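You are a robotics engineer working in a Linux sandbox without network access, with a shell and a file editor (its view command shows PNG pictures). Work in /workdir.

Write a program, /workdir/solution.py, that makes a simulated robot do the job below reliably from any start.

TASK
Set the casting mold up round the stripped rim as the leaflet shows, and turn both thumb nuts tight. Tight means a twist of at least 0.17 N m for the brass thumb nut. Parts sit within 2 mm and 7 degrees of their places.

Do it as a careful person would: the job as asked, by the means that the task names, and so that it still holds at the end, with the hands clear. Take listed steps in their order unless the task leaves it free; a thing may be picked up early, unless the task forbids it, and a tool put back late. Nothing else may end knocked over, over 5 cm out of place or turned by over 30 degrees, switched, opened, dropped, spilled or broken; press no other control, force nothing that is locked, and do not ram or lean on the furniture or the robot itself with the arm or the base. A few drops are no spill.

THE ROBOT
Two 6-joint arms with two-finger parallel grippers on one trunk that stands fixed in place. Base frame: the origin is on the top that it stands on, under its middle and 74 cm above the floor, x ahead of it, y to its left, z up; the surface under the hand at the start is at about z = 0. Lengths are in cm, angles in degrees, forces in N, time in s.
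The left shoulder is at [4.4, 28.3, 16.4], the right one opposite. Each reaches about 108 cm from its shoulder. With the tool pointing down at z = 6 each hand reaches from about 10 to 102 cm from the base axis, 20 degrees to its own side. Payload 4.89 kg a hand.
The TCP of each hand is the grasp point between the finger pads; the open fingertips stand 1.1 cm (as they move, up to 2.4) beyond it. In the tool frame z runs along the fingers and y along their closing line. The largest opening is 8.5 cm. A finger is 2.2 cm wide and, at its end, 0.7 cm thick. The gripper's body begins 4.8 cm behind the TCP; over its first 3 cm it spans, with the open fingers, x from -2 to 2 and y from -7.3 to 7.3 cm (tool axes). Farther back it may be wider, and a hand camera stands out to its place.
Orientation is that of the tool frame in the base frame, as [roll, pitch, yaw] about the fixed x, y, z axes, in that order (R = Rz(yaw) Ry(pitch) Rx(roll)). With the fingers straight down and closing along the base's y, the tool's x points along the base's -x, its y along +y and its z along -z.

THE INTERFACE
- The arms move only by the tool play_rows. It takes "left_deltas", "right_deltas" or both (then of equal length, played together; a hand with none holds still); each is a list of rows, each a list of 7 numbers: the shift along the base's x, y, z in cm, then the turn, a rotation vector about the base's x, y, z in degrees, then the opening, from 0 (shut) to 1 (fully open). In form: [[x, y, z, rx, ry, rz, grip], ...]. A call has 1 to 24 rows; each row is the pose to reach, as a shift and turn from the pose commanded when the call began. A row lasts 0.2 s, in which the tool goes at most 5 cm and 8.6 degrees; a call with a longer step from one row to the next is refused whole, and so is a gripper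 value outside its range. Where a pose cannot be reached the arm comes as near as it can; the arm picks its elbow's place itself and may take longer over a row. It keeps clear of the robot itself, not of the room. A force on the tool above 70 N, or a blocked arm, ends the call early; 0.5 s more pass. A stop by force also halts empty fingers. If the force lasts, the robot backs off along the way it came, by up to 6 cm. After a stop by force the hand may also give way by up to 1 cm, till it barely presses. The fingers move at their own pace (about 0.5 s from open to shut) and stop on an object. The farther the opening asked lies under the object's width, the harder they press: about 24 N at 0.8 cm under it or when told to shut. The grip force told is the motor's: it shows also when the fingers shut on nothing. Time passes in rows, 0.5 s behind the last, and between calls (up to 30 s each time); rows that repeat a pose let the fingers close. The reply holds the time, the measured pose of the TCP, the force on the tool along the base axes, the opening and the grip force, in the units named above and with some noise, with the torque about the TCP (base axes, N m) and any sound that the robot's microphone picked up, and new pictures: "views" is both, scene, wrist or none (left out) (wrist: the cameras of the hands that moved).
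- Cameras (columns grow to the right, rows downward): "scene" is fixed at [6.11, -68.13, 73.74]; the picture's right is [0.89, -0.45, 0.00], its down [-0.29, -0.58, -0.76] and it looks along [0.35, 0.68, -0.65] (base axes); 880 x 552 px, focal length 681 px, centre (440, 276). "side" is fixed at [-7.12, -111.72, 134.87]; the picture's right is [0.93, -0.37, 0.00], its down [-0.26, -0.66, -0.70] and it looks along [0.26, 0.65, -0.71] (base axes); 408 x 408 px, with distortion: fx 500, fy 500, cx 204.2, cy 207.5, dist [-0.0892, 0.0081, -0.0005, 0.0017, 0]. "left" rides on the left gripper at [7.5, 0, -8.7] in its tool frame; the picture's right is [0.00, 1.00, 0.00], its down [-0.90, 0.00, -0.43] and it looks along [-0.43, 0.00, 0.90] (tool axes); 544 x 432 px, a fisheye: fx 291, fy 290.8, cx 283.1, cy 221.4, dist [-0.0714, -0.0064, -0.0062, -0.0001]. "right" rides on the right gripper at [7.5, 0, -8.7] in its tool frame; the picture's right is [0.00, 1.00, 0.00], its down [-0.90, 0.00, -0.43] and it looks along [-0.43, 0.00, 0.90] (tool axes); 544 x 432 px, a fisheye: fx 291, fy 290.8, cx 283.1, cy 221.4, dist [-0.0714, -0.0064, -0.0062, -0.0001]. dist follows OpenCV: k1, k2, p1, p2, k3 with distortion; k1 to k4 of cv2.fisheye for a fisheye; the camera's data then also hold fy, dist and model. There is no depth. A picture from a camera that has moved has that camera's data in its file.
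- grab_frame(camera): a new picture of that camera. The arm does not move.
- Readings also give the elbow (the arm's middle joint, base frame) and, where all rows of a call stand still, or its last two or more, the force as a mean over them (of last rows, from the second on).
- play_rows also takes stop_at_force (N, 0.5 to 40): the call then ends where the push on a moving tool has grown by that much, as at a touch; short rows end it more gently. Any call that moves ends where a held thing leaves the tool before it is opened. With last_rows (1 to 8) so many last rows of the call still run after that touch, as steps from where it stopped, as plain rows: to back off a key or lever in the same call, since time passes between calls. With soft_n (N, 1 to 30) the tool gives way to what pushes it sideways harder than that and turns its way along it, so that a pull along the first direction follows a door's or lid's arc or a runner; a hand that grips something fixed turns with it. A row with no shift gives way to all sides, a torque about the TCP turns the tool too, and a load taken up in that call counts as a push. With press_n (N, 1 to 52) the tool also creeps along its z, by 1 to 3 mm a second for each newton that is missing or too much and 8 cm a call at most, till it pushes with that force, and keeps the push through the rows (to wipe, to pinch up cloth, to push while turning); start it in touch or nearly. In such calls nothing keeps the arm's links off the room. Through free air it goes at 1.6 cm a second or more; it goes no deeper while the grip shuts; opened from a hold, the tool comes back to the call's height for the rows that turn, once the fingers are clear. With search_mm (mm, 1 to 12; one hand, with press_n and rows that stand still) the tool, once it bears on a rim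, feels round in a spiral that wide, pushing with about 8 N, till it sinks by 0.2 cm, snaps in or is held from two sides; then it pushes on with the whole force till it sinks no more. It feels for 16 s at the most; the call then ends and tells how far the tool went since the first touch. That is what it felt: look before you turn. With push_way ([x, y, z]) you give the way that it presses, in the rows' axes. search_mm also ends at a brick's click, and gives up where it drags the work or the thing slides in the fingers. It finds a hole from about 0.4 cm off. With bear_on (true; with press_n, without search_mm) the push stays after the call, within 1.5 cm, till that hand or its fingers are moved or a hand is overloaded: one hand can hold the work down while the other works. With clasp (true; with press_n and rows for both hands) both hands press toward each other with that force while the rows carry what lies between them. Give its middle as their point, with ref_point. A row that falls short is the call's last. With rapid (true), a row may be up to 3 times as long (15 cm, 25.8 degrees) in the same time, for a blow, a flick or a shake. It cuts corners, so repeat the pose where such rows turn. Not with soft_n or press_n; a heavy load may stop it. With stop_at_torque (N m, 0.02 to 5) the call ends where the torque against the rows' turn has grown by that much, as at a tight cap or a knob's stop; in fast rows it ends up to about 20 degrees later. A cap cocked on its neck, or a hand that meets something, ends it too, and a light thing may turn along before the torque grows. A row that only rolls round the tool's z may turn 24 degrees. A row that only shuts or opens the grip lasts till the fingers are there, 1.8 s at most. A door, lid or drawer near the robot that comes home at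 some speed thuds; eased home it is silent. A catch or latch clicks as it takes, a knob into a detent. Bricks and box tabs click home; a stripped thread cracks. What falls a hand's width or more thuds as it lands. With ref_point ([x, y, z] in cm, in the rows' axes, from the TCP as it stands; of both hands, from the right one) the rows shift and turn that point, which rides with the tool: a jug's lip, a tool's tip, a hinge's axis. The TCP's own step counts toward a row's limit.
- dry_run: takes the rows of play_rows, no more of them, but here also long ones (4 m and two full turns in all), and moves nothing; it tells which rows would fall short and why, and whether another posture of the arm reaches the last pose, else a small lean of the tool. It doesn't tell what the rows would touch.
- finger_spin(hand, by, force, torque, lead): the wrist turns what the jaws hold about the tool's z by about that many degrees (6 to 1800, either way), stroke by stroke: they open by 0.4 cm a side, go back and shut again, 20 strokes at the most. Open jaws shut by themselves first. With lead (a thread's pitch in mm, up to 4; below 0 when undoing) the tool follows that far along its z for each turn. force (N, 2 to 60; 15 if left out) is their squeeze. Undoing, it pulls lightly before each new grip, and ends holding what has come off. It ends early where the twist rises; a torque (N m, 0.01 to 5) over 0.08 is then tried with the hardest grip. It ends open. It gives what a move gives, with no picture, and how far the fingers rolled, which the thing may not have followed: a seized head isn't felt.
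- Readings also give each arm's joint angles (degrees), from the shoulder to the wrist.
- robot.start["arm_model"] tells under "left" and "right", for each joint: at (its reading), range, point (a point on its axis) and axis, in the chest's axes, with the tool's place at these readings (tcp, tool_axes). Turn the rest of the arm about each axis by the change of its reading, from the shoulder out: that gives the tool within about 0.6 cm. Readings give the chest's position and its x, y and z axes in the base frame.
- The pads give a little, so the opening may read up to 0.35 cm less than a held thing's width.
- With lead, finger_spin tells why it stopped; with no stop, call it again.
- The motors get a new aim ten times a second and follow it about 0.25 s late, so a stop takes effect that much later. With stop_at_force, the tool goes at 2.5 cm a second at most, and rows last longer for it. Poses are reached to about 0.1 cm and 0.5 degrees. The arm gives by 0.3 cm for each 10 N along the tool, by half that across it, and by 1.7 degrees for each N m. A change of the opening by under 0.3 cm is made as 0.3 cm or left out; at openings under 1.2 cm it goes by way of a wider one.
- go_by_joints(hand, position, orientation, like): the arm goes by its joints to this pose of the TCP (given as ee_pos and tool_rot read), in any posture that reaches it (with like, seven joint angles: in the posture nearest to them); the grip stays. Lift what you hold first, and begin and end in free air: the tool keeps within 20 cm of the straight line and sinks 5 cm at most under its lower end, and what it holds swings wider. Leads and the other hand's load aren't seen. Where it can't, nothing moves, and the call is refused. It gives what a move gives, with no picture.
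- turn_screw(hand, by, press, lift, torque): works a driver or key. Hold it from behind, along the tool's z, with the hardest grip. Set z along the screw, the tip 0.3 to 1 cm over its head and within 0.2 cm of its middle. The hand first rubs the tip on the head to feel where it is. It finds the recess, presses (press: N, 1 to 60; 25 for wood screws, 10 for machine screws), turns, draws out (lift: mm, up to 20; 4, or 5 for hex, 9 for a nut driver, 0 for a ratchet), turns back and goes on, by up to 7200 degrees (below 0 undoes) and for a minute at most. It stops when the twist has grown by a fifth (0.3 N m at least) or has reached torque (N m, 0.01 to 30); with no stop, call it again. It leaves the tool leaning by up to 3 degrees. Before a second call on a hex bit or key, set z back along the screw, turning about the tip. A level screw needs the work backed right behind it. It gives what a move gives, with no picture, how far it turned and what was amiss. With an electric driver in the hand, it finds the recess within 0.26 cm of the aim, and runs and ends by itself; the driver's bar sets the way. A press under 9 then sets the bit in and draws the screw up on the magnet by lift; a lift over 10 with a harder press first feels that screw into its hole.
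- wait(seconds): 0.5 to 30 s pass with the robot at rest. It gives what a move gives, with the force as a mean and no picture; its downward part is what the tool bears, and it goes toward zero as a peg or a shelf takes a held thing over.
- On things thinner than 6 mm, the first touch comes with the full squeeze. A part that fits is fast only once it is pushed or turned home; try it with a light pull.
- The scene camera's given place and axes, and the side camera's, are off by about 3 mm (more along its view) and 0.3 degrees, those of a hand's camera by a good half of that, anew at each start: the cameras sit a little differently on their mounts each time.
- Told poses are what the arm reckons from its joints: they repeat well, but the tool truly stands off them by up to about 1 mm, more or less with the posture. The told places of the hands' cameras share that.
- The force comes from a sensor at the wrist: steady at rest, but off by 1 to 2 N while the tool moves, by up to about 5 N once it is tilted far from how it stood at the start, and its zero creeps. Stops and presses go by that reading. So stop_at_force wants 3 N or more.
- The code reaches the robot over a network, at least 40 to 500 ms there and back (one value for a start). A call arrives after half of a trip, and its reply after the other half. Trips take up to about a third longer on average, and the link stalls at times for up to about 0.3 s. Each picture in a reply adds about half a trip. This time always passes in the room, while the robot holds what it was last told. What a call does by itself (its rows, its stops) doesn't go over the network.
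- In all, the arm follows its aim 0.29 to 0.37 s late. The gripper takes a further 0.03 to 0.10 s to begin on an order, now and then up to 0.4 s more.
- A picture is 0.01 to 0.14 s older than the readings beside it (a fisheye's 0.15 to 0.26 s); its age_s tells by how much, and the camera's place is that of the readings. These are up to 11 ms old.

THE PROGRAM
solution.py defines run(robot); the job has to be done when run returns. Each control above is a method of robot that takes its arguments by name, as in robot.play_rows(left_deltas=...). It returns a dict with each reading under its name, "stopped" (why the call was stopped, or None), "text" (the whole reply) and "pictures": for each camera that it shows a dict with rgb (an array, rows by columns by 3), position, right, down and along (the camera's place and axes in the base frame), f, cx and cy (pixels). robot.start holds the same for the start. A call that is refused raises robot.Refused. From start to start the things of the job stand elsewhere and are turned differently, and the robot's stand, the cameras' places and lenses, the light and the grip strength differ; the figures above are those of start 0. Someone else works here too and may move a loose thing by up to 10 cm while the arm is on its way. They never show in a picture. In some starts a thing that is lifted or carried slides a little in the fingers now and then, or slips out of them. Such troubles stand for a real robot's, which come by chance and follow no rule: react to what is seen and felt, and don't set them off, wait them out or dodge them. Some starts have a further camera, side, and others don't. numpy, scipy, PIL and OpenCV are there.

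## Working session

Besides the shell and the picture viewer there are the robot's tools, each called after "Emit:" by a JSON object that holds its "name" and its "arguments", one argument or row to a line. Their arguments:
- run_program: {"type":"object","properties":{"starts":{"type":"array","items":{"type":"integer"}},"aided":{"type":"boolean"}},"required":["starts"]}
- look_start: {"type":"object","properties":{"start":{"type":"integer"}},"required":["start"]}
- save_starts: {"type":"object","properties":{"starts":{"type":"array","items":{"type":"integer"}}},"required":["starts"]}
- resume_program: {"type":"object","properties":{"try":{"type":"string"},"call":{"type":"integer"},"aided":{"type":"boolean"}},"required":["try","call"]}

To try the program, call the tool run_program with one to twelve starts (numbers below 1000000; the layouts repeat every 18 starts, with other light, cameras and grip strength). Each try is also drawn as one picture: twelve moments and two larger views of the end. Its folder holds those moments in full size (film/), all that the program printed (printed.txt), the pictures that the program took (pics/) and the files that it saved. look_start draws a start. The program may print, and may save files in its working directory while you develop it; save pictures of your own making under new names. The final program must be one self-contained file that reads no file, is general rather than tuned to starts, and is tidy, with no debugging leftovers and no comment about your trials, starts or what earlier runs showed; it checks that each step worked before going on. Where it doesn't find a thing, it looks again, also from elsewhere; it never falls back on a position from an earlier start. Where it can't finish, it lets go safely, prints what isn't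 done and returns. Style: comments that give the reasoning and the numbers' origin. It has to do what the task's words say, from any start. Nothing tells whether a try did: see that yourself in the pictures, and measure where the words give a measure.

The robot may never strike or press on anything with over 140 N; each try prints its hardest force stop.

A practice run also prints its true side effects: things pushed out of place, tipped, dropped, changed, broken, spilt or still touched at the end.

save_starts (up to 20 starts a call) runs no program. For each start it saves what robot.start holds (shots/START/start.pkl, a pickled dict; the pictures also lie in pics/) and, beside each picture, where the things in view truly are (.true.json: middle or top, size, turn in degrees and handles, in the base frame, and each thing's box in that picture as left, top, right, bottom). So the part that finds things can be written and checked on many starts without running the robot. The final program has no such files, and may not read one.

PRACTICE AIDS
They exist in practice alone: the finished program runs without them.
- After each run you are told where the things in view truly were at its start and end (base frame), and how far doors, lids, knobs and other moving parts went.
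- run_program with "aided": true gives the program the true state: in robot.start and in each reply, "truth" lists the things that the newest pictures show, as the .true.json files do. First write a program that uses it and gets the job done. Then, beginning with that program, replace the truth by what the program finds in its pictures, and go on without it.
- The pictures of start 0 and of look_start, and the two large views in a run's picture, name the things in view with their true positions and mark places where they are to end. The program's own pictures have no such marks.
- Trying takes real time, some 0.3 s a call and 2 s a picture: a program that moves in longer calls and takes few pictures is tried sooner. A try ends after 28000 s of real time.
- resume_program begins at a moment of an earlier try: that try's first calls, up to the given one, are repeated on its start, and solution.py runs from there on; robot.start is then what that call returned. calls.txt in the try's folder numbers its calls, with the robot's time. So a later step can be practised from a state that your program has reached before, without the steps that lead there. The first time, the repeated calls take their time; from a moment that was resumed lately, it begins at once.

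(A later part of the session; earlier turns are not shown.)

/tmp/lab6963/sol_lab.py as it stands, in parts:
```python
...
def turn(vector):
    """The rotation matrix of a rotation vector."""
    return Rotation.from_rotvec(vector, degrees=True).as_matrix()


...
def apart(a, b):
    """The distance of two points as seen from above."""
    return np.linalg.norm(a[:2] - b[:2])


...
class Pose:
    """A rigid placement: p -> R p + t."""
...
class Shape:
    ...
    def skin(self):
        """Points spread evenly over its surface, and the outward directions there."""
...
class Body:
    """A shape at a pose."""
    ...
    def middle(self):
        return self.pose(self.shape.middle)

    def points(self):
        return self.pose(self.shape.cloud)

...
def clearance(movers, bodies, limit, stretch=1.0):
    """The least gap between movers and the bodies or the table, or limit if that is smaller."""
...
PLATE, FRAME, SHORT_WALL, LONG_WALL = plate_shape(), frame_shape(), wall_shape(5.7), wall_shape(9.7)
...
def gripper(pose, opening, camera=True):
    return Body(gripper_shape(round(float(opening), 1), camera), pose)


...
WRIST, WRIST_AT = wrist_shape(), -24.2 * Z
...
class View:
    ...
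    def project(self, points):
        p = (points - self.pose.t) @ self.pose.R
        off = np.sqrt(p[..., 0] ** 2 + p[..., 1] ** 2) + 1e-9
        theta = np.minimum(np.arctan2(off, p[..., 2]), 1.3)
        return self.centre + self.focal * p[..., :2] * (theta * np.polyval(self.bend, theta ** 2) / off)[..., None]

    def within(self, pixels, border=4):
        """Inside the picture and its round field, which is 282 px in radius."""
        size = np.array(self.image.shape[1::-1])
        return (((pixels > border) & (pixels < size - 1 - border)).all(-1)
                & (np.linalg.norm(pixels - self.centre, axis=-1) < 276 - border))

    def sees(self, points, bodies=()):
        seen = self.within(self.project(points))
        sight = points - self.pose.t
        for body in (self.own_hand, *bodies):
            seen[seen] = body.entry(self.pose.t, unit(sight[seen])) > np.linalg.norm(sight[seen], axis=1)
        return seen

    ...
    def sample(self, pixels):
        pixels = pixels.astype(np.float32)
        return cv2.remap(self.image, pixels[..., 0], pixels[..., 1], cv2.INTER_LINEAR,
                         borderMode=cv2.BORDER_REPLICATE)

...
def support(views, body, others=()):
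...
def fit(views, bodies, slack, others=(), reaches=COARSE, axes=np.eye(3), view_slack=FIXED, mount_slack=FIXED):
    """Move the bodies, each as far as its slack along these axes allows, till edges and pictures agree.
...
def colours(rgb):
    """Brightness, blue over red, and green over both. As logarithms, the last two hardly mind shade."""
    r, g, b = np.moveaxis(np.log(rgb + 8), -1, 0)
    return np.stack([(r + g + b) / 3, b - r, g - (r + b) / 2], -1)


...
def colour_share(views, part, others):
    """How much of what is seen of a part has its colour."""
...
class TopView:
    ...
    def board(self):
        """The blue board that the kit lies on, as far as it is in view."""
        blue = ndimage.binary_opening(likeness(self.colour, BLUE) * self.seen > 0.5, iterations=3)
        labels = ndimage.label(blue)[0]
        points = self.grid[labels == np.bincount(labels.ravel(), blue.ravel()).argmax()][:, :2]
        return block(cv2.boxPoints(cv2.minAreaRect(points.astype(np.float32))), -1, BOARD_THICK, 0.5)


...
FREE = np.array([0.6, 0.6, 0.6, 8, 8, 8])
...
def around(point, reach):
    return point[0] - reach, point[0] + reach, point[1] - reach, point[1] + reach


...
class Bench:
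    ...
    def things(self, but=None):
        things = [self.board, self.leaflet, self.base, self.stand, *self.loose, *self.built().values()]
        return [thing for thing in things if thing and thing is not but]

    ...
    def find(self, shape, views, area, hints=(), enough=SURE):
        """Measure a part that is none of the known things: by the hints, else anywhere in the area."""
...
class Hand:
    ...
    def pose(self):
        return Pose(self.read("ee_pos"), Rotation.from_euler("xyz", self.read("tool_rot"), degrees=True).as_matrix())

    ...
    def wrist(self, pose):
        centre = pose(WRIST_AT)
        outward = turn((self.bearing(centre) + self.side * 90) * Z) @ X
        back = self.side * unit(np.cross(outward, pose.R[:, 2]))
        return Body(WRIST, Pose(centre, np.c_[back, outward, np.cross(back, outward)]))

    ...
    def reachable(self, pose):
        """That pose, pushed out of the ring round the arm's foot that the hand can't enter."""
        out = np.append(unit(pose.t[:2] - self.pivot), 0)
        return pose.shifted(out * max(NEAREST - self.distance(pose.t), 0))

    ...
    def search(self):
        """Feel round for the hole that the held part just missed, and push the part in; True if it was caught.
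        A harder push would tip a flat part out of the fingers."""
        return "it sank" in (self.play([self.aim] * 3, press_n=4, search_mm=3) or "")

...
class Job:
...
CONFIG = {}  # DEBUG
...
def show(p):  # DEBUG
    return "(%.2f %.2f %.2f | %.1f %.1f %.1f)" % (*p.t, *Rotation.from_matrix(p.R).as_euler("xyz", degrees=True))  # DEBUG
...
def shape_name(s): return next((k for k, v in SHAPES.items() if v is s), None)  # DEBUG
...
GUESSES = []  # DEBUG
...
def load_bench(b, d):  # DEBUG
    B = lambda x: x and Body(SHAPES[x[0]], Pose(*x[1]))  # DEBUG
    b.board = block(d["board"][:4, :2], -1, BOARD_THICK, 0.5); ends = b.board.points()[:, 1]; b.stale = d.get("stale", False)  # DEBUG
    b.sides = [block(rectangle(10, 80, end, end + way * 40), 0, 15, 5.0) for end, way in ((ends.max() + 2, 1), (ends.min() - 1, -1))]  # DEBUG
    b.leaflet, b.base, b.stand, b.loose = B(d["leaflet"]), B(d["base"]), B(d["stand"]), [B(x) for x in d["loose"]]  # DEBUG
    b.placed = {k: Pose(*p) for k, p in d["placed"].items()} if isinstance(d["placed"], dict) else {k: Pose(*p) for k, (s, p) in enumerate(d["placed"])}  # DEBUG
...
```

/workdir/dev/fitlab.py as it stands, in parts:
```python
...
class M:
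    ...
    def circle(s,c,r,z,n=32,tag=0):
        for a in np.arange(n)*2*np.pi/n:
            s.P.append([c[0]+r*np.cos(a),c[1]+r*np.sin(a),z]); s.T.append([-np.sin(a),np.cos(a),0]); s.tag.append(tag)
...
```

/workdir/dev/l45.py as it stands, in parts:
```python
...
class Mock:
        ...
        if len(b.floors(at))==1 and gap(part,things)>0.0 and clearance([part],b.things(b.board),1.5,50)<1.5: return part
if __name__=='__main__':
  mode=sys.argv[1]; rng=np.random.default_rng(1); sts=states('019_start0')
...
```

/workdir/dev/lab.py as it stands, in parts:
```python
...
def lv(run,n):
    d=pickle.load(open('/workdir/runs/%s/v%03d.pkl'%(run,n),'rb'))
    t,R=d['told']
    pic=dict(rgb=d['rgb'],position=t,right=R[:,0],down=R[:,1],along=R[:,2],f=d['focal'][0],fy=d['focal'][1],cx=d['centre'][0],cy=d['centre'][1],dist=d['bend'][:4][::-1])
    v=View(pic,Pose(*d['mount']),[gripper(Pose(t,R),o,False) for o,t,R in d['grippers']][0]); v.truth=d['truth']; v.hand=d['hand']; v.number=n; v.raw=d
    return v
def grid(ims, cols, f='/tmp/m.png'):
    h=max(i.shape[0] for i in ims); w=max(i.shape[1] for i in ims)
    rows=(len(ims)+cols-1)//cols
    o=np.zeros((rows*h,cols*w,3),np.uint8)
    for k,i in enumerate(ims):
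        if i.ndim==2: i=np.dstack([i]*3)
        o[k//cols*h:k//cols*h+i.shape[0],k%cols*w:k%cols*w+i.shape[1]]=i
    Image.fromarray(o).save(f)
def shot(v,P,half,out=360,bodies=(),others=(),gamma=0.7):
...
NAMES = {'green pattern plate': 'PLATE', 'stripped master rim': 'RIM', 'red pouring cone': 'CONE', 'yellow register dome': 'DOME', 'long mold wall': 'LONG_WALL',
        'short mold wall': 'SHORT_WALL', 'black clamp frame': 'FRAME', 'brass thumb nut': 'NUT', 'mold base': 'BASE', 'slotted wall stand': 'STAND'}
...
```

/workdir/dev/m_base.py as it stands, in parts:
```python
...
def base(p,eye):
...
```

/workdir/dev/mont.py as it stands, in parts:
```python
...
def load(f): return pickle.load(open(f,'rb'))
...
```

```bash
cd /workdir/dev; cat lab.py; ls ../runs/026_start53/v0[89]*.pkl | tr '\n' ' ' | sed 's#../runs/026_start53/##g'; grep -A14 "== 8 long wall" ../runs/026_start53/log.txt | head -34 | cut -c1-200
```

```text
import sys, pickle, glob, types, os
os.environ["OMP_NUM_THREADS"]=os.environ["OPENBLAS_NUM_THREADS"]="1"
sys.path.insert(0,'/workdir/dev')
from PIL import Image
_src=''.join(open(f).read() for f in sorted(glob.glob('/workdir/src/[a-y]_*.py')))+open('/workdir/src/z_debug.py').read()
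os.makedirs("/tmp/lab%d"%os.getpid(),exist_ok=True); open("/tmp/lab%d/sol_lab.py"%os.getpid(),"w").write(_src); sys.path.insert(0,"/tmp/lab%d"%os.getpid())
from sol_lab import *
import sol_lab as S
def lv(run,n):
    d=pickle.load(open('/workdir/runs/%s/v%03d.pkl'%(run,n),'rb'))
    t,R=d['told']
    pic=dict(rgb=d['rgb'],position=t,right=R[:,0],down=R[:,1],along=R[:,2],f=d['focal'][0],fy=d['focal'][1],cx=d['centre'][0],cy=d['centre'][1],dist=d['bend'][:4][::-1])
    v=View(pic,Pose(*d['mount']),[gripper(Pose(t,R),o,False) for o,t,R in d['grippers']][0]); v.truth=d['truth']; v.hand=d['hand']; v.number=n; v.raw=d
    return v
def grid(ims, cols, f='/tmp/m.png'):
    h=max(i.shape[0] for i in ims); w=max(i.shape[1] for i in ims)
    rows=(len(ims)+cols-1)//cols
    o=np.zeros((rows*h,cols*w,3),np.uint8)
    for k,i in enumerate(ims):
        if i.ndim==2: i=np.dstack([i]*3)
        o[k//cols*h:k//cols*h+i.shape[0],k%cols*w:k%cols*w+i.shape[1]]=i
    Image.fromarray(o).save(f)
def shot(v,P,half,out=360,bodies=(),others=(),gamma=0.7):
    q=v.project(np.array(P,float)); k=2*half/out
    M=np.array([[k,0,q[0]-half],[0,k,q[1]-half]])
    im=cv2.warpAffine(v.image,M,(out,out),flags=cv2.INTER_CUBIC|cv2.WARP_INVERSE_MAP)
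    im=np.ascontiguousarray((255*(np.clip(im,0,255)/255)**gamma).astype(np.uint8))
    for b in bodies:
        p,px,n=v.edges(b,[o for o in (*bodies,*others) if o is not b])
        if len(p)<1: continue
        off,st=v.nearest_edge(px,n,1.5)
        for a,o,s in zip(px,off,st):
            cv2.circle(im,tuple(((a-q+half)/k).round().astype(int).tolist()),1,(0,255,0) if abs(o)<0.8 and s>2.5 else (255,0,255),-1)
    cv2.putText(im,str(getattr(v,'number','')),(3,14),0,0.5,(255,255,255),1)
    return im

NAMES = {'green pattern plate': 'PLATE', 'stripped master rim': 'RIM', 'red pouring cone': 'CONE', 'yellow register dome': 'DOME', 'long mold wall': 'LONG_WALL',
        'short mold wall': 'SHORT_WALL', 'black clamp frame': 'FRAME', 'brass thumb nut': 'NUT', 'mold base': 'BASE', 'slotted wall stand': 'STAND'}
def survey(start, run='006'):
    vs=[]; truth=[]
    for k in range(3):
        for h in ('left','right'):
            d=pickle.load(open('/workdir/runs/%s_start%d/s%d_%s.pkl'%(run,start,k,h),'rb'))
            r=d['reading'] if 'reading' in d else d
            g=[gripper(Pose(r[n+'_ee_pos'],Rotation.from_euler('xyz',r[n+'_tool_rot'],degrees=True).as_matrix()),r[n+'_width'],False) for n in (h,)][0]
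            vs.append(View(d,Pose(),g)); vs[-1].hand=h
            for t in d['truth']:
                if not any(t['name']==u['name'] and np.linalg.norm(np.array(t['centre'])-u['centre'])<0.5 for u in truth): truth.append(t)
    return vs,truth
v080.pkl v081.pkl v082.pkl v083.pkl v084.pkl v085.pkl v086.pkl v087.pkl v088.pkl v089.pkl v090.pkl v091.pkl v092.pkl v093.pkl v094.pkl v095.pkl v096.pkl v097.pkl v098.pkl v099.pkl == 8 long wall clock 480.2 view 86 cpu 36
  find 87 LONG_WALL guesses 3 ['1.04/0.79 t0', '1.01/0.78 t0', '0.93/0.79free t0']
  part (32.07 22.44 0.96 | -0.0 0.0 89.7) over seat inf
  grip left (32.10 22.45 6.51 | 180.0 -0.1 89.7) width 0.5 0.48 [-0.2  0.3  0.4] up None
long wall: the left hand: stopped in row 6 (left hand): the held thing left the tool; the commanded pose is now the measured one
== 8 long wall clock 499.5 view 89 cpu 36
  find 90 LONG_WALL guesses 25 ['1.00/0.53free t89', '1.00/0.95free t69']
mount right (0.13 0.05 0.32 | -0.0 0.1 0.2) (38.19 -3.98 0.60 | -0.1 -0.1 -90.1) 0.81
  find 98 LONG_WALL guesses 21 ['1.02/0.53 t90']
  find 101 LONG_WALL guesses 25 ['0.89/0.55free t74']
  part (12.81 21.99 -0.21 | -74.1 0.3 -0.2) over seat inf
long wall: the hand can't get at it
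== 8 long wall clock 575.6 view 103 cpu 52
  find 104 LONG_WALL guesses 29 ['0.87/0.53free t74']
  part (12.84 22.00 -0.17 | -73.9 0.7 -0.1) over seat inf
long wall: the hand can't get at it
== 8 long wall clock 589.5 view 106 cpu 57
  find 107 LONG_WALL guesses 30 ['0.98/0.54 t90', '0.92/0.58free t74']
  part (12.78 21.98 0.12 | -90.0 0.0 -0.2) over seat inf
  grip right (14.15 24.18 2.56 | 180.0 34.9 0.3) width 4.4 3.52 [2.2 2.3 3.9] up [1. 0. 0.]
long wall: the fingers didn't get it
== 8 long wall clock 618.5 view 109 cpu 63
  find 110 LONG_WALL guesses 29 ['0.96/0.53 t90', '0.90/0.56free t75']
  part (12.79 21.98 0.11 | -90.0 0.0 -0.2) over seat inf
  grip right (11.44 24.22 2.51 | 179.9 34.9 180.0) width 4.4 3.52 [-0.9 -0.5  3. ] up [1. 0. 0.]
long wall: the fingers didn't get it
== 8 long wall clock 648.1 view 112 cpu 69
  find 113 LONG_WALL guesses 19 ['0.87/0.56free t88']
  part (12.80 21.99 -0.19 | -85.8 0.1 -0.1) over seat inf
long wall: the hand can't get at it
== 8 long wall clock 658.0 view 115 cpu 76
  find 116 LONG_WALL guesses 11 ['0.82/0.51free t90']
  part (12.83 21.99 -0.13 | -89.9 0.2 -0.2) over seat inf
long wall: the hand can't get at it
```

```bash
cd /workdir/dev; cat > l50.py <<'EOF'
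from lab import *
R='026_start53'
w=Body(LONG_WALL,Pose((12.8,22,0.12),turn(-90*X)))
ims=[shot(lv(R,n),(24,22,2),170,420) for n in (90,91,92)]+[shot(lv(R,n),(12.8,24,0),90,420,[w]) for n in (107,108,109)]
grid(ims,3)
print([ (t['name'],t['centre'],t.get('yaw')) for t in lv(R,91).truth if 'long' in t['name']])
EOF
python3 l50.py
```

```text
[('long mold wall', [29.3, 22.6, 2.3], -96.0), ('long mold wall', [41.6, -4.0, 4.0], -90.0)]
```

View /tmp/m.png

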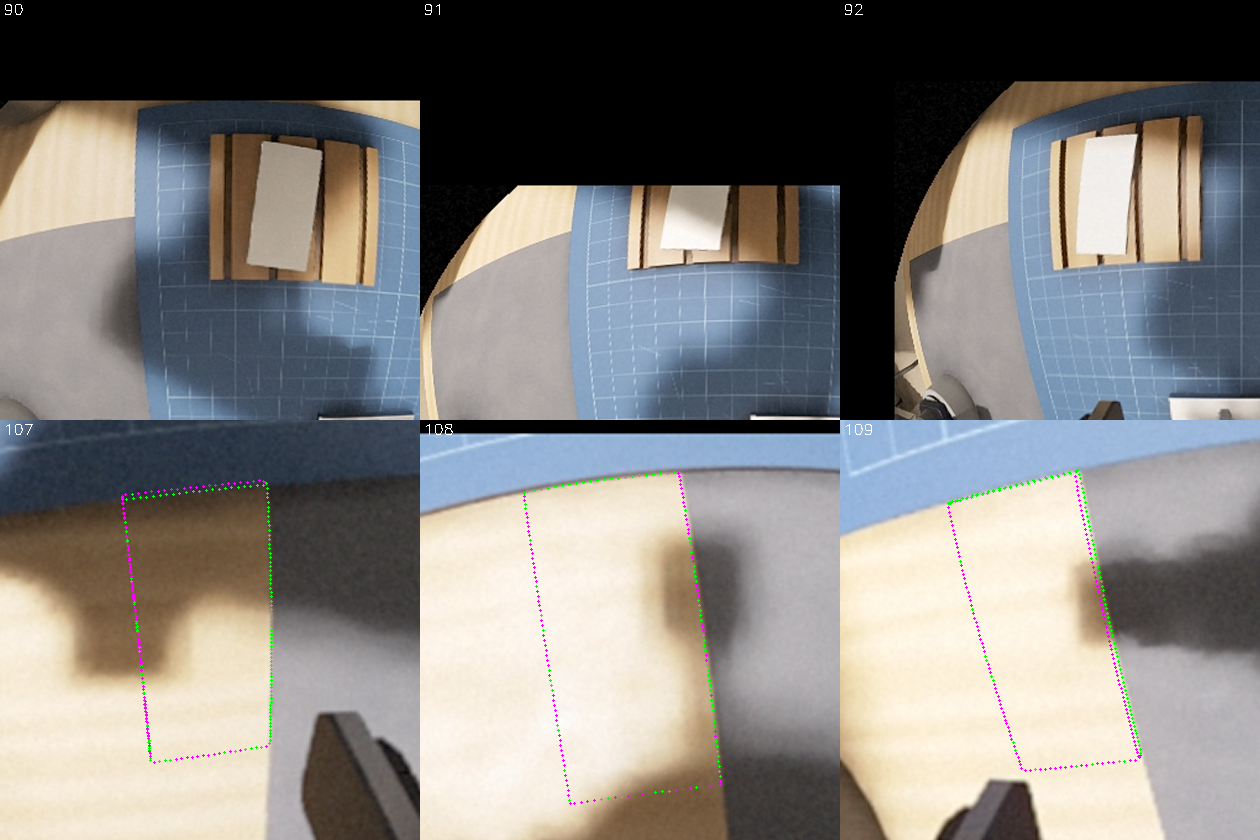

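```bash
cd /workdir/dev; cat > l51.py <<'EOF'
from lab import *
import time
def case(R,state,ns,shape,top=8,pick=None):
    b=Bench(); d=pickle.load(open('../runs/%s/state_%03d.pkl'%(R,state),'rb')); load_bench(b,d); vs=[lv(R,n) for n in ns]
    if d['load']: part=Body(shape,Pose(*d['hands'][d['hand']][1])@Pose(*d['load'][1]))
    else: part=min((p for p in b.loose if p.shape is shape),key=pick or (lambda p:apart(p.middle,b.base.middle))); b.loose.remove(part)
    CONFIG['keep']=1; CONFIG['quiet']=1; GUESSES.clear(); t0=time.time()
    f=b.find(shape,vs,around(part.middle,12+shape.size[0]/2),[([part],FREE)])
    print(R,ns,'hint',part.middle.round(1),'->',f and (f.middle.round(1),round(f.pose.tilt)),'%.0fs'%(time.time()-t0),[(t['centre']) for t in vs[0].truth or [] if NAMES.get(t['name'])==shape_name(shape)])
    for g in sorted(GUESSES,key=lambda g:-g[0])[:top]: print('   merit %.2f share %.2f col %.2f bad %d flat %d'%g[:5],g[5].middle.round(1),round(g[5].pose.tilt))
    return b,vs,f
if __name__=='__main__':
    b,vs,f=case('026_start53',89,(90,91,92),LONG_WALL,10)
    w=Body(LONG_WALL,Pose((29.3,22.6,2.25),turn(-96*Z)@turn(90*X))@Pose(-LONG_WALL.middle)); fit(vs,[w],[FREE],b.things())
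    print(w.middle,w.pose.tilt,support(vs,w,b.things()),colour_share(vs,w,b.things()))
    for v in vs:
        p=w.pose(w.shape.skin[0]); s=v.sees(p,(w,)); c=colours(v.sample(v.project(p[None]))[0])[s]; print(np.percentile(c,(10,50,90),axis=0).round(2).tolist())
    v=lv('026_start53',108); print('table',colours(v.sample(v.project(np.array([[[12.8,24,0],[12,25,0]]])))))
EOF
python3 l51.py
```

```text
026_start53 (90, 91, 92) hint [33.  14.  10.2] -> (array([16.9, 19.7,  5.5]), 89) 5s [[29.3, 22.6, 2.3], [41.6, -4.0, 4.0]]
   merit 1.00 share 0.43 col 0.95 bad 0 flat 1 [17.3 19.7  4.9] 90
   merit 1.00 share 0.53 col 0.93 bad 0 flat 0 [16.9 19.7  5.5] 89
   merit 1.00 share 0.95 col 0.09 bad 0 flat 0 [32.1 33.   4.1] 69
   merit 0.98 share 0.41 col 0.94 bad 0 flat 1 [16.3 19.7  4.9] 90
   merit 0.97 share 0.50 col 0.95 bad 0 flat 0 [13.9 19.7  3.5] 91
   merit 0.86 share 0.39 col 0.94 bad 2 flat 0 [18.5  2.7 10.6] 106
   merit 0.85 share 0.33 col 0.85 bad 0 flat 1 [17.6 20.9  5.5] 90
   merit 0.82 share 0.29 col 0.86 bad 0 flat 1 [17.8 20.9  4.9] 90
   merit 0.81 share 0.32 col 0.98 bad 2 flat 0 [18.   1.8  9. ] 114
   merit 0.80 share 0.32 col 0.77 bad 0 flat 1 [18.3 21.1  5.5] 90
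[29.38701781 22.54497283  2.26747778] 90.07664121390313 Support(good=np.int64(572), seen=633) 0.8442305041941232
[[4.5, -0.42, 0.01], [4.92, -0.23, 0.02], [5.0, -0.22, 0.03]]
[[4.8, -0.27, -0.0], [5.35, -0.15, 0.0], [5.54, -0.04, 0.03]]
[[5.13, -0.25, -0.0], [5.48, -0.04, 0.0], [5.49, -0.03, 0.01]]
table [[[ 5.479351   -0.12846279  0.01000309]
  [ 5.4795456  -0.12471247  0.01370096]]]
```

```bash
cd /workdir; python3 - <<'EOF'
import glob,re
for f in sorted(glob.glob('runs/0*_start*/trace.txt')):
    L=[l for l in open(f) if not l.startswith('   dry')]
    for i,l in enumerate(L):
        if 'left the tool' in l:
            g=lambda s:re.search(r'\(([-\d.]+ [-\d.]+ [-\d.]+) \|[^)]*\) ([\d.]+)',s).groups()
            print(f.split('/')[1],re.search(r'row \d+',l).group(),'of',re.search(r"deltas': (\d+)",l).group(1),'from',g(L[i-1]),'at',g(l), re.findall(r'stop_at_force|press_n',l))
EOF
grep -n "blocked" -B2 runs/026_start45/trace.txt | cut -c1-260
```

```text
015_start0 row 10 of 14 from ('16.62 -9.80 3.12', '1.36') at ('40.05 -0.78 10.69', '0.59') []
015_start0 row 12 of 15 from ('42.72 -26.92 2.02', '8.21') at ('38.21 -3.83 11.24', '7.04') []
015_start5 row 3 of 3 from ('38.37 -4.11 7.93', '5.91') at ('38.38 -4.09 7.40', '5.05') ['press_n']
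018_start0 row 6 of 14 from ('44.30 14.47 3.67', '5.92') at ('42.57 9.16 12.17', '5.05') []
018_start0 row 2 of 2 from ('28.62 22.73 7.04', '6.73') at ('28.66 22.77 7.44', '4.71') []
018_start0 row 2 of 2 from ('28.57 22.70 7.04', '6.73') at ('28.60 22.76 7.43', '4.8') []
018_start15 row 6 of 22 from ('43.26 10.83 3.73', '5.93') at ('43.01 10.22 12.26', '5.05') []
018_start15 row 2 of 2 from ('28.53 22.79 7.04', '6.73') at ('28.52 22.84 7.58', '4.41') []
019_start15 row 4 of 22 from ('43.26 10.77 3.69', '5.93') at ('43.22 10.79 12.27', '5.05') []
019_start15 row 22 of 22 from ('43.08 10.86 3.67', '5.93') at ('40.32 2.49 12.19', '5.05') []
019_start15 row 9 of 14 from ('34.87 -30.82 4.39', '2.43') at ('38.01 -12.08 13.39', '1.52') []
019_start6 row 13 of 22 from ('38.31 -3.92 11.02', '8.2') at ('38.23 -3.98 9.25', '6.84') ['stop_at_force']
023_start50 row 5 of 17 from ('44.33 28.44 3.70', '5.92') at ('44.13 27.60 12.22', '5.04') []
023_start50 row 8 of 15 from ('32.00 22.49 7.49', '0.48') at ('33.72 7.21 13.44', '0.0') []
026_start45 row 11 of 15 from ('42.84 -31.98 2.94', '8.21') at ('38.31 -9.01 12.07', '7.43') []
026_start53 row 6 of 15 from ('32.11 22.45 7.52', '0.48') at ('33.01 13.99 13.56', '0.0') []
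194-193 490.3 left play_rows {'left_deltas': 6, 'views': 'wrist'} (51.70 12.91 17.27 | 179.7 -0.3 117.5) 8.51 [-0.6 -0.4  0.2] []
195-194 492.3 left play_rows {'left_deltas': 6, 'views': 'wrist'} (54.23 23.22 17.28 | 179.8 0.0 117.5) 8.51 [ 0.  -0.6  0.2] []
196:195 496.7 left play_rows {'left_deltas': 17} (51.83 20.19 16.51 | -174.9 -45.5 171.4) 1.51 [-1.6  0.2  1. ] ['the left wrist leant on something, up to 39 N', 'hardest press of base, trunk or arm so far: 34 N', 'stops so far: 1', 'stopped in row 15 (left ha
197-196 497.6 left play_rows {'left_deltas': 1} (51.83 20.19 16.52 | -174.9 -45.5 171.4) 1.51 [-1.7  0.1  0.8] ['the left wrist leant on something, up to 13 N', 'hardest press of base, trunk or arm so far: 34 N', 'stops so far: 1']
198:197 498.7 left play_rows {'left_deltas': 14, 'views': 'wrist'} (51.46 20.17 17.15 | -174.6 -46.7 171.1) 8.48 [-1.7  0.5  1.3] ['the left wrist leant on something, up to 79 N', 'hardest press of base, trunk or arm so far: 72 N', 'stops so far: 2', 'stopped 
--
201-200 505.3 left play_rows {'left_deltas': 6, 'views': 'wrist'} (55.98 18.52 17.20 | 179.8 0.1 170.3) 8.48 [-0.3 -0.4  0.3] ['hardest press of base, trunk or arm so far: 72 N', 'stops so far: 2']
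202-201 507.3 left play_rows {'left_deltas': 6, 'views': 'wrist'} (46.93 13.10 17.21 | 179.8 0.1 170.3) 8.48 [ 0.  -0.5  0.3] ['hardest press of base, trunk or arm so far: 72 N', 'stops so far: 2']
203:202 511.7 left play_rows {'left_deltas': 11} (49.61 19.80 17.42 | -179.8 -48.6 178.4) 1.48 [-1.4  0.1  1.1] ['the left wrist leant on something, up to 25 N', 'hardest press of base, trunk or arm so far: 72 N', 'stops so far: 3', 'stopped in row 10 (left ha
```

```bash
cd /workdir/dev; cat > l52.py <<'EOF'
from l45 import *
rob=Mock(); job=rob.job=Job(rob); b=job.bench; load_bench(b,pickle.load(open('../runs/026_start45/state_089.pkl','rb')))
print('leaflet',show(b.leaflet.pose),'board',b.board.points().min(0),b.board.points().max(0))
for t,e in (((51.83,20.19,16.51),(-174.9,-45.5,171.4)),((51.46,20.17,17.15),(-174.6,-46.7,171.1)),((49.61,19.8,17.42),(-179.8,-48.6,178.4))):
    p=Pose(t,Rotation.from_euler('xyz',e,degrees=True).as_matrix()); w=job.hand.wrist(p); P=w.points()
    print(p(WRIST_AT).round(1),P.min(0).round(1),P.max(0).round(1),'leaflet gap %.1f'%clearance([w],[b.leaflet],10),'%.1f'%clearance([gripper(p,2)],[b.leaflet],10))
vs=[lv('026_start45',n) for n in range(1,13)]
ims=[]
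for v in (vs[0],vs[4],vs[9]):
    im=np.ascontiguousarray(v.image.astype(np.uint8))
    for x in (70,75,80,85):
        P=np.array([[x,y,0] for y in np.arange(-60,60,2.)]); q=v.project(P)
        for a in q[v.within(q)]: cv2.circle(im,tuple(a.round().astype(int).tolist()),1,(255,0,0) if x%10 else (0,160,0),-1)
    ims.append(im)
grid(ims,3)
EOF
python3 l52.py; cd ..; grep "out of reach" runs/026_start46/trace.txt | cut -c1-400 | head -3;  grep -m1 -B3 "out of reach" runs/026_start46/trace.txt | cut -c1-200; grep -n "grip\|put down" runs/026_start45/log.txt | tail -12 | head -7 | cut -c1-150
```

```text
leaflet (51.40 -9.00 0.60 | 0.0 0.0 0.0) board [ 17.79999924 -44.79999542  -1.        ] [56.79999161 26.79998779  0.6       ]
[69.2 19.7 33.4] [54.5 13.8 26.3] [76.8 39.5 47.6] leaflet gap 2.8 3.3
[69.1 19.7 33.7] [54.7 13.8 26.6] [76.8 39.4 48. ] leaflet gap 2.8 3.5
[67.8 19.4 33.4] [53.5 13.4 26.4] [75.5 39.2 48. ] leaflet gap 2.4 3.2
187 658.2 right play_rows {'right_deltas': 4} (43.91 36.07 23.51 | -179.4 0.2 -67.6) 8.53 [-0.2  0.   0.2] ['right hand out of reach, approached as far as the arm can: row 3 (row 3: joint 3 at its end (1 is at the shoulder); short by 2.3 cm and 0.0 degrees)']
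189 660.6 right play_rows {'right_deltas': 2} (43.77 35.81 24.30 | -179.2 0.4 -67.6) 8.53 [0.3 0.6 0.1] ['right hand out of reach, approached as far as the arm can: row 1 (row 1: joint 3 at its end (1 is at the shoulder); short by 1.9 cm and 0.0 degrees)']
191 663.1 right play_rows {'right_deltas': 2} (43.75 35.78 24.86 | -179.0 0.5 -67.6) 8.53 [-0.1  0.   0.1] ['right hand out of reach, approached as far as the arm can: row 1 (row 1: joint 3 at its end (1 is at the shoulder); short by 1.8 cm and 0.0 degrees)']
184 648.4 right play_rows {'right_deltas': 6, 'views': 'wrist'} (34.44 40.97 11.00 | -179.8 -0.1 -67.6) 8.53 [-0.1 -0.4 -0.1] []
185 651.3 right play_rows {'right_deltas': 6, 'views': 'wrist'} (43.95 36.21 11.01 | -179.8 -0.1 -67.6) 8.53 [-0.2  0.3  0.2] []
186 656.5 right play_rows {'right_deltas': 2} (43.96 36.21 15.97 | -179.8 -0.1 -67.6) 8.53 [-0.3  0.1 -0.4] []
187 658.2 right play_rows {'right_deltas': 4} (43.91 36.07 23.51 | -179.4 0.2 -67.6) 8.53 [-0.2  0.   0.2] ['right hand out of reach, approached as far as the arm can: row 3 (row 3: joint 3 at its end
109:  grip left (43.63 3.61 3.00 | 179.8 0.3 118.5) width 4.4 4.39 [-0.2 -0.4  0.5] up [0. 1. 0.]
110:  put down (47.20 7.95 0.85 | 90.0 -0.0 -91.3) tool (45.00 7.93 2.97 | -180.0 0.3 88.7) picky True
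115:  grip left (45.12 9.24 3.22 | 179.9 35.4 88.3) width 4.4 4.39 [1.1 2.3 1.1] up [1. 0. 0.]
116:  put down (45.80 20.05 5.45 | 178.6 -90.0 0.0) tool (47.94 17.66 6.76 | -180.0 -54.6 88.6) picky True
121:  grip left (32.07 17.48 6.51 | 179.9 0.2 90.1) width 0.5 0.49 [ 0.  -0.4  0.9] up None
142:  grip left (44.45 20.04 8.08 | -180.0 35.1 178.6) width 0.5 0.49 [ 2.1 -0.8  0.8] up [0. 0. 1.]
143:  put down (45.00 20.00 0.60 | 0.0 -0.0 178.8) tool (47.65 19.95 6.50 | -180.0 -54.9 178.8) picky True
```

View /tmp/m.png

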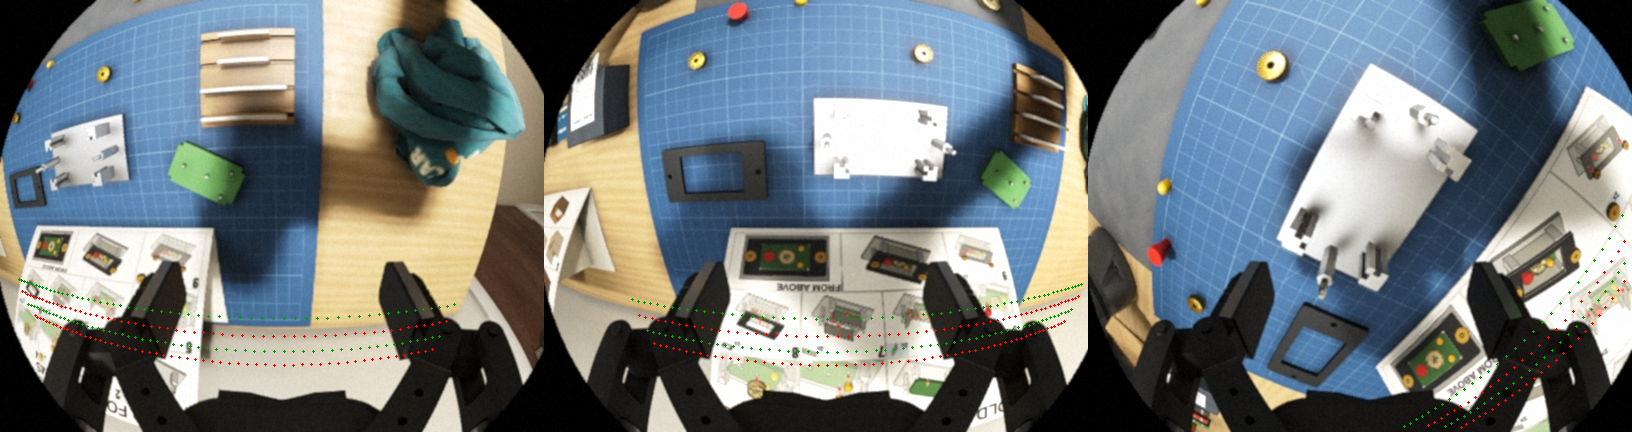

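```bash
cd /workdir/dev
cat > l53.py <<'EOF'
from l51 import *
R='026_start46'
b,vs,f=case(R,63,(64,65,66),SHORT_WALL,5)
b,vs,f=case(R,63,(67,68,69),SHORT_WALL,5)
b,vs,f=case(R,63,(75,76,77),SHORT_WALL,5)
w=f
b,vs,f=case(R,63,(78,79,80),SHORT_WALL,5)
ims=[shot(lv(R,n),(38,-6.5,5),75,400,[w] if n>70 else (),b.things()) for n in (64,65,66,75,76,78)]
grid(ims,3)
print(show(w.pose),[ (shape_name(t.shape),round(clearance([w],[t],2),2)) for t in b.things() if clearance([w],[t],2)<2])
EOF
python3 l53.py
```

```text
026_start46 (64, 65, 66) hint [38.3 -9.2 12.2] -> None 0s [[37.4, -6.4, 5.2], [38.3, 1.3, 4.0]]
   merit 0.81 share 0.42 col 0.51 bad 0 flat 1 [38.3 -8.8  5.2] 0
   merit 0.75 share 0.29 col 0.68 bad 0 flat 1 [38.4 -9.   4. ] 0
   merit 0.57 share 0.36 col 0.37 bad 2 flat 0 [38.3 -9.  12.2] 2
026_start46 (67, 68, 69) hint [38.3 -9.2 12.2] -> None 1s [[37.4, -6.4, 5.2], [38.3, 1.3, 4.0]]
   merit 1.03 share 0.47 col 0.84 bad 0 flat 1 [38.2 -9.2  3.9] 0
   merit 0.94 share 0.54 col 0.80 bad 2 flat 0 [ 20.2 -12.2   9.1] 41
   merit 0.92 share 0.52 col 0.80 bad 2 flat 0 [ 20.4 -12.4   9.3] 32
   merit 0.90 share 0.51 col 0.79 bad 2 flat 0 [ 20.8 -12.1   9.5] 22
   merit 0.89 share 0.50 col 0.78 bad 2 flat 0 [ 20.6 -12.8   9.4] 28
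026_start46 (75, 76, 77) hint [38.3 -9.2 12.2] -> (array([38.7,  2.2,  3.8]), 161) 2s [[37.4, -6.4, 5.2], [38.3, 1.3, 4.0]]
   merit 1.24 share 0.80 col 0.87 bad 2 flat 0 [24.9 -0.8 10.9] 152
   merit 1.22 share 0.78 col 0.87 bad 2 flat 0 [22.5  0.5  8.6] 144
   merit 1.18 share 0.79 col 0.78 bad 0 flat 0 [38.7  2.2  3.8] 161
   merit 1.17 share 0.78 col 0.77 bad 2 flat 0 [23.4 -0.5 10.5] 73
   merit 1.01 share 0.68 col 0.67 bad 1 flat 0 [39.3  2.4  3.1] 77
026_start46 (78, 79, 80) hint [38.3 -9.2 12.2] -> None 3s [[37.4, -6.4, 5.2], [38.3, 1.3, 4.0]]
   merit 0.87 share 0.41 col 0.92 bad 0 flat 0 [34.3 -8.4  3.8] 66
   merit 0.85 share 0.49 col 0.65 bad 2 flat 0 [38.3 -9.2 12. ] 1
   merit 0.80 share 0.39 col 0.57 bad 0 flat 1 [38.3 -9.2  5.2] 0
   merit 0.78 share 0.30 col 0.94 bad 1 flat 0 [34.3 -8.1  3.2] 59
   merit 0.77 share 0.36 col 0.81 bad 1 flat 0 [35.2 -8.   4.6] 113
(38.39 1.53 5.90 | -162.2 -6.6 -5.3) [(None, np.float64(0.74)), ('LEAFLET', np.float64(1.34)), ('BASE', np.float64(-0.45)), ('STAND', np.float64(1.34)), ('LONG_WALL', np.float64(1.34)), ('LONG_WALL', np.float64(1.34)), ('FRAME', np.float64(1.34)), ('NUT', np.float64(1.34)), ('NUT', np.float64(1.34)), ('PLATE', np.float64(0.94)), ('DOME', np.float64(1.34)), ('DOME', np.float64(1.34)), ('RIM', np.float64(1.34)), ('CONE', np.float64(1.34)), ('SHORT_WALL', np.float64(-0.24))]
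```

View /tmp/m.png

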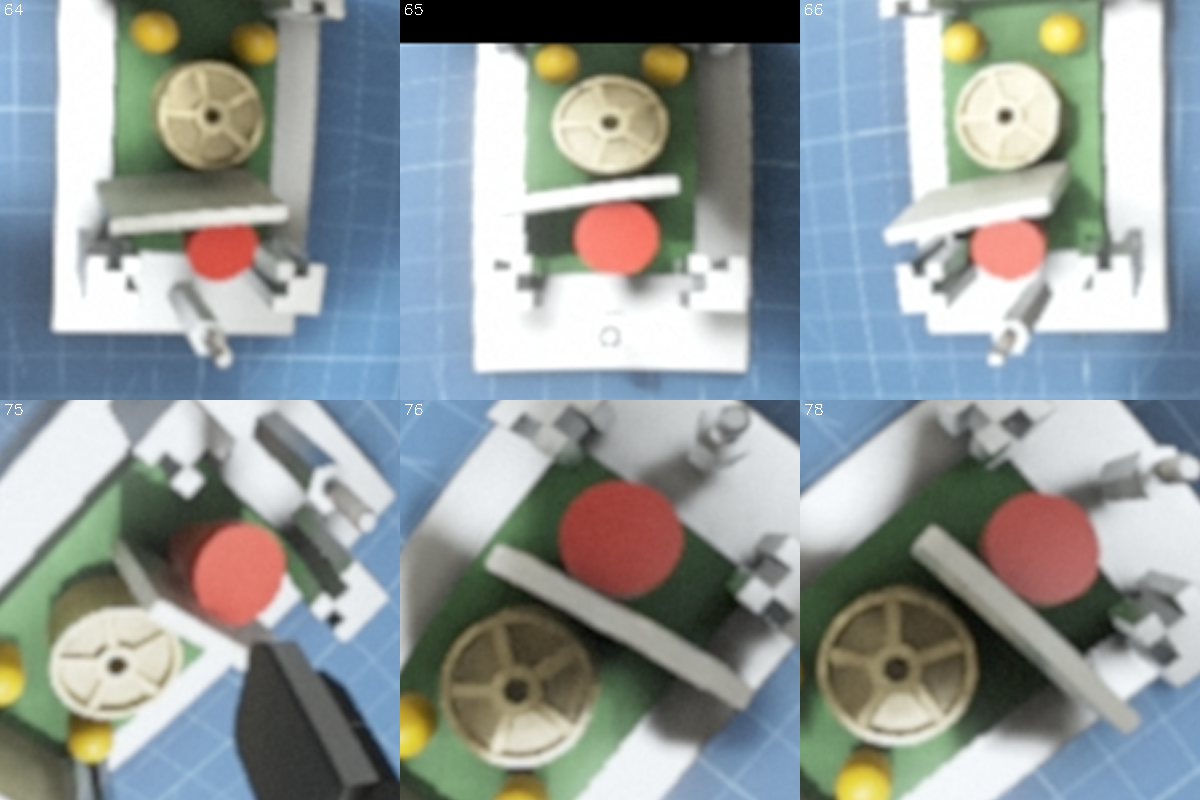

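```bash
cd /workdir; ls; wc -l src/*; cat build.sh
```

```text
build.sh
dev
pics
runs
shots
solution.py
src
start0
    12 src/0_header.py
   275 src/a_geometry.py
   242 src/b_parts.py
   160 src/c_vision.py
   187 src/d_finding.py
   248 src/e_bench.py
   162 src/f_hands.py
    96 src/g_holds.py
   479 src/h_job.py
    87 src/z_debug.py
  1948 total
#!/bin/bash
# usage: build.sh exp <file> | dev ['python lines'] | final
cd /workdir
case $1 in
 exp) cat src/[0a-y]_*.py src/z_debug.py $2 > solution.py;;
 dev) (cat src/[0a-y]_*.py src/z_debug.py; echo "$2") > solution.py;;
 final) cat src/[0a-y]_*.py | grep -v '# DEBUG$' > solution.py;;
esac
python3 -c "import ast;ast.parse(open('solution.py').read())" && wc -l solution.py
```

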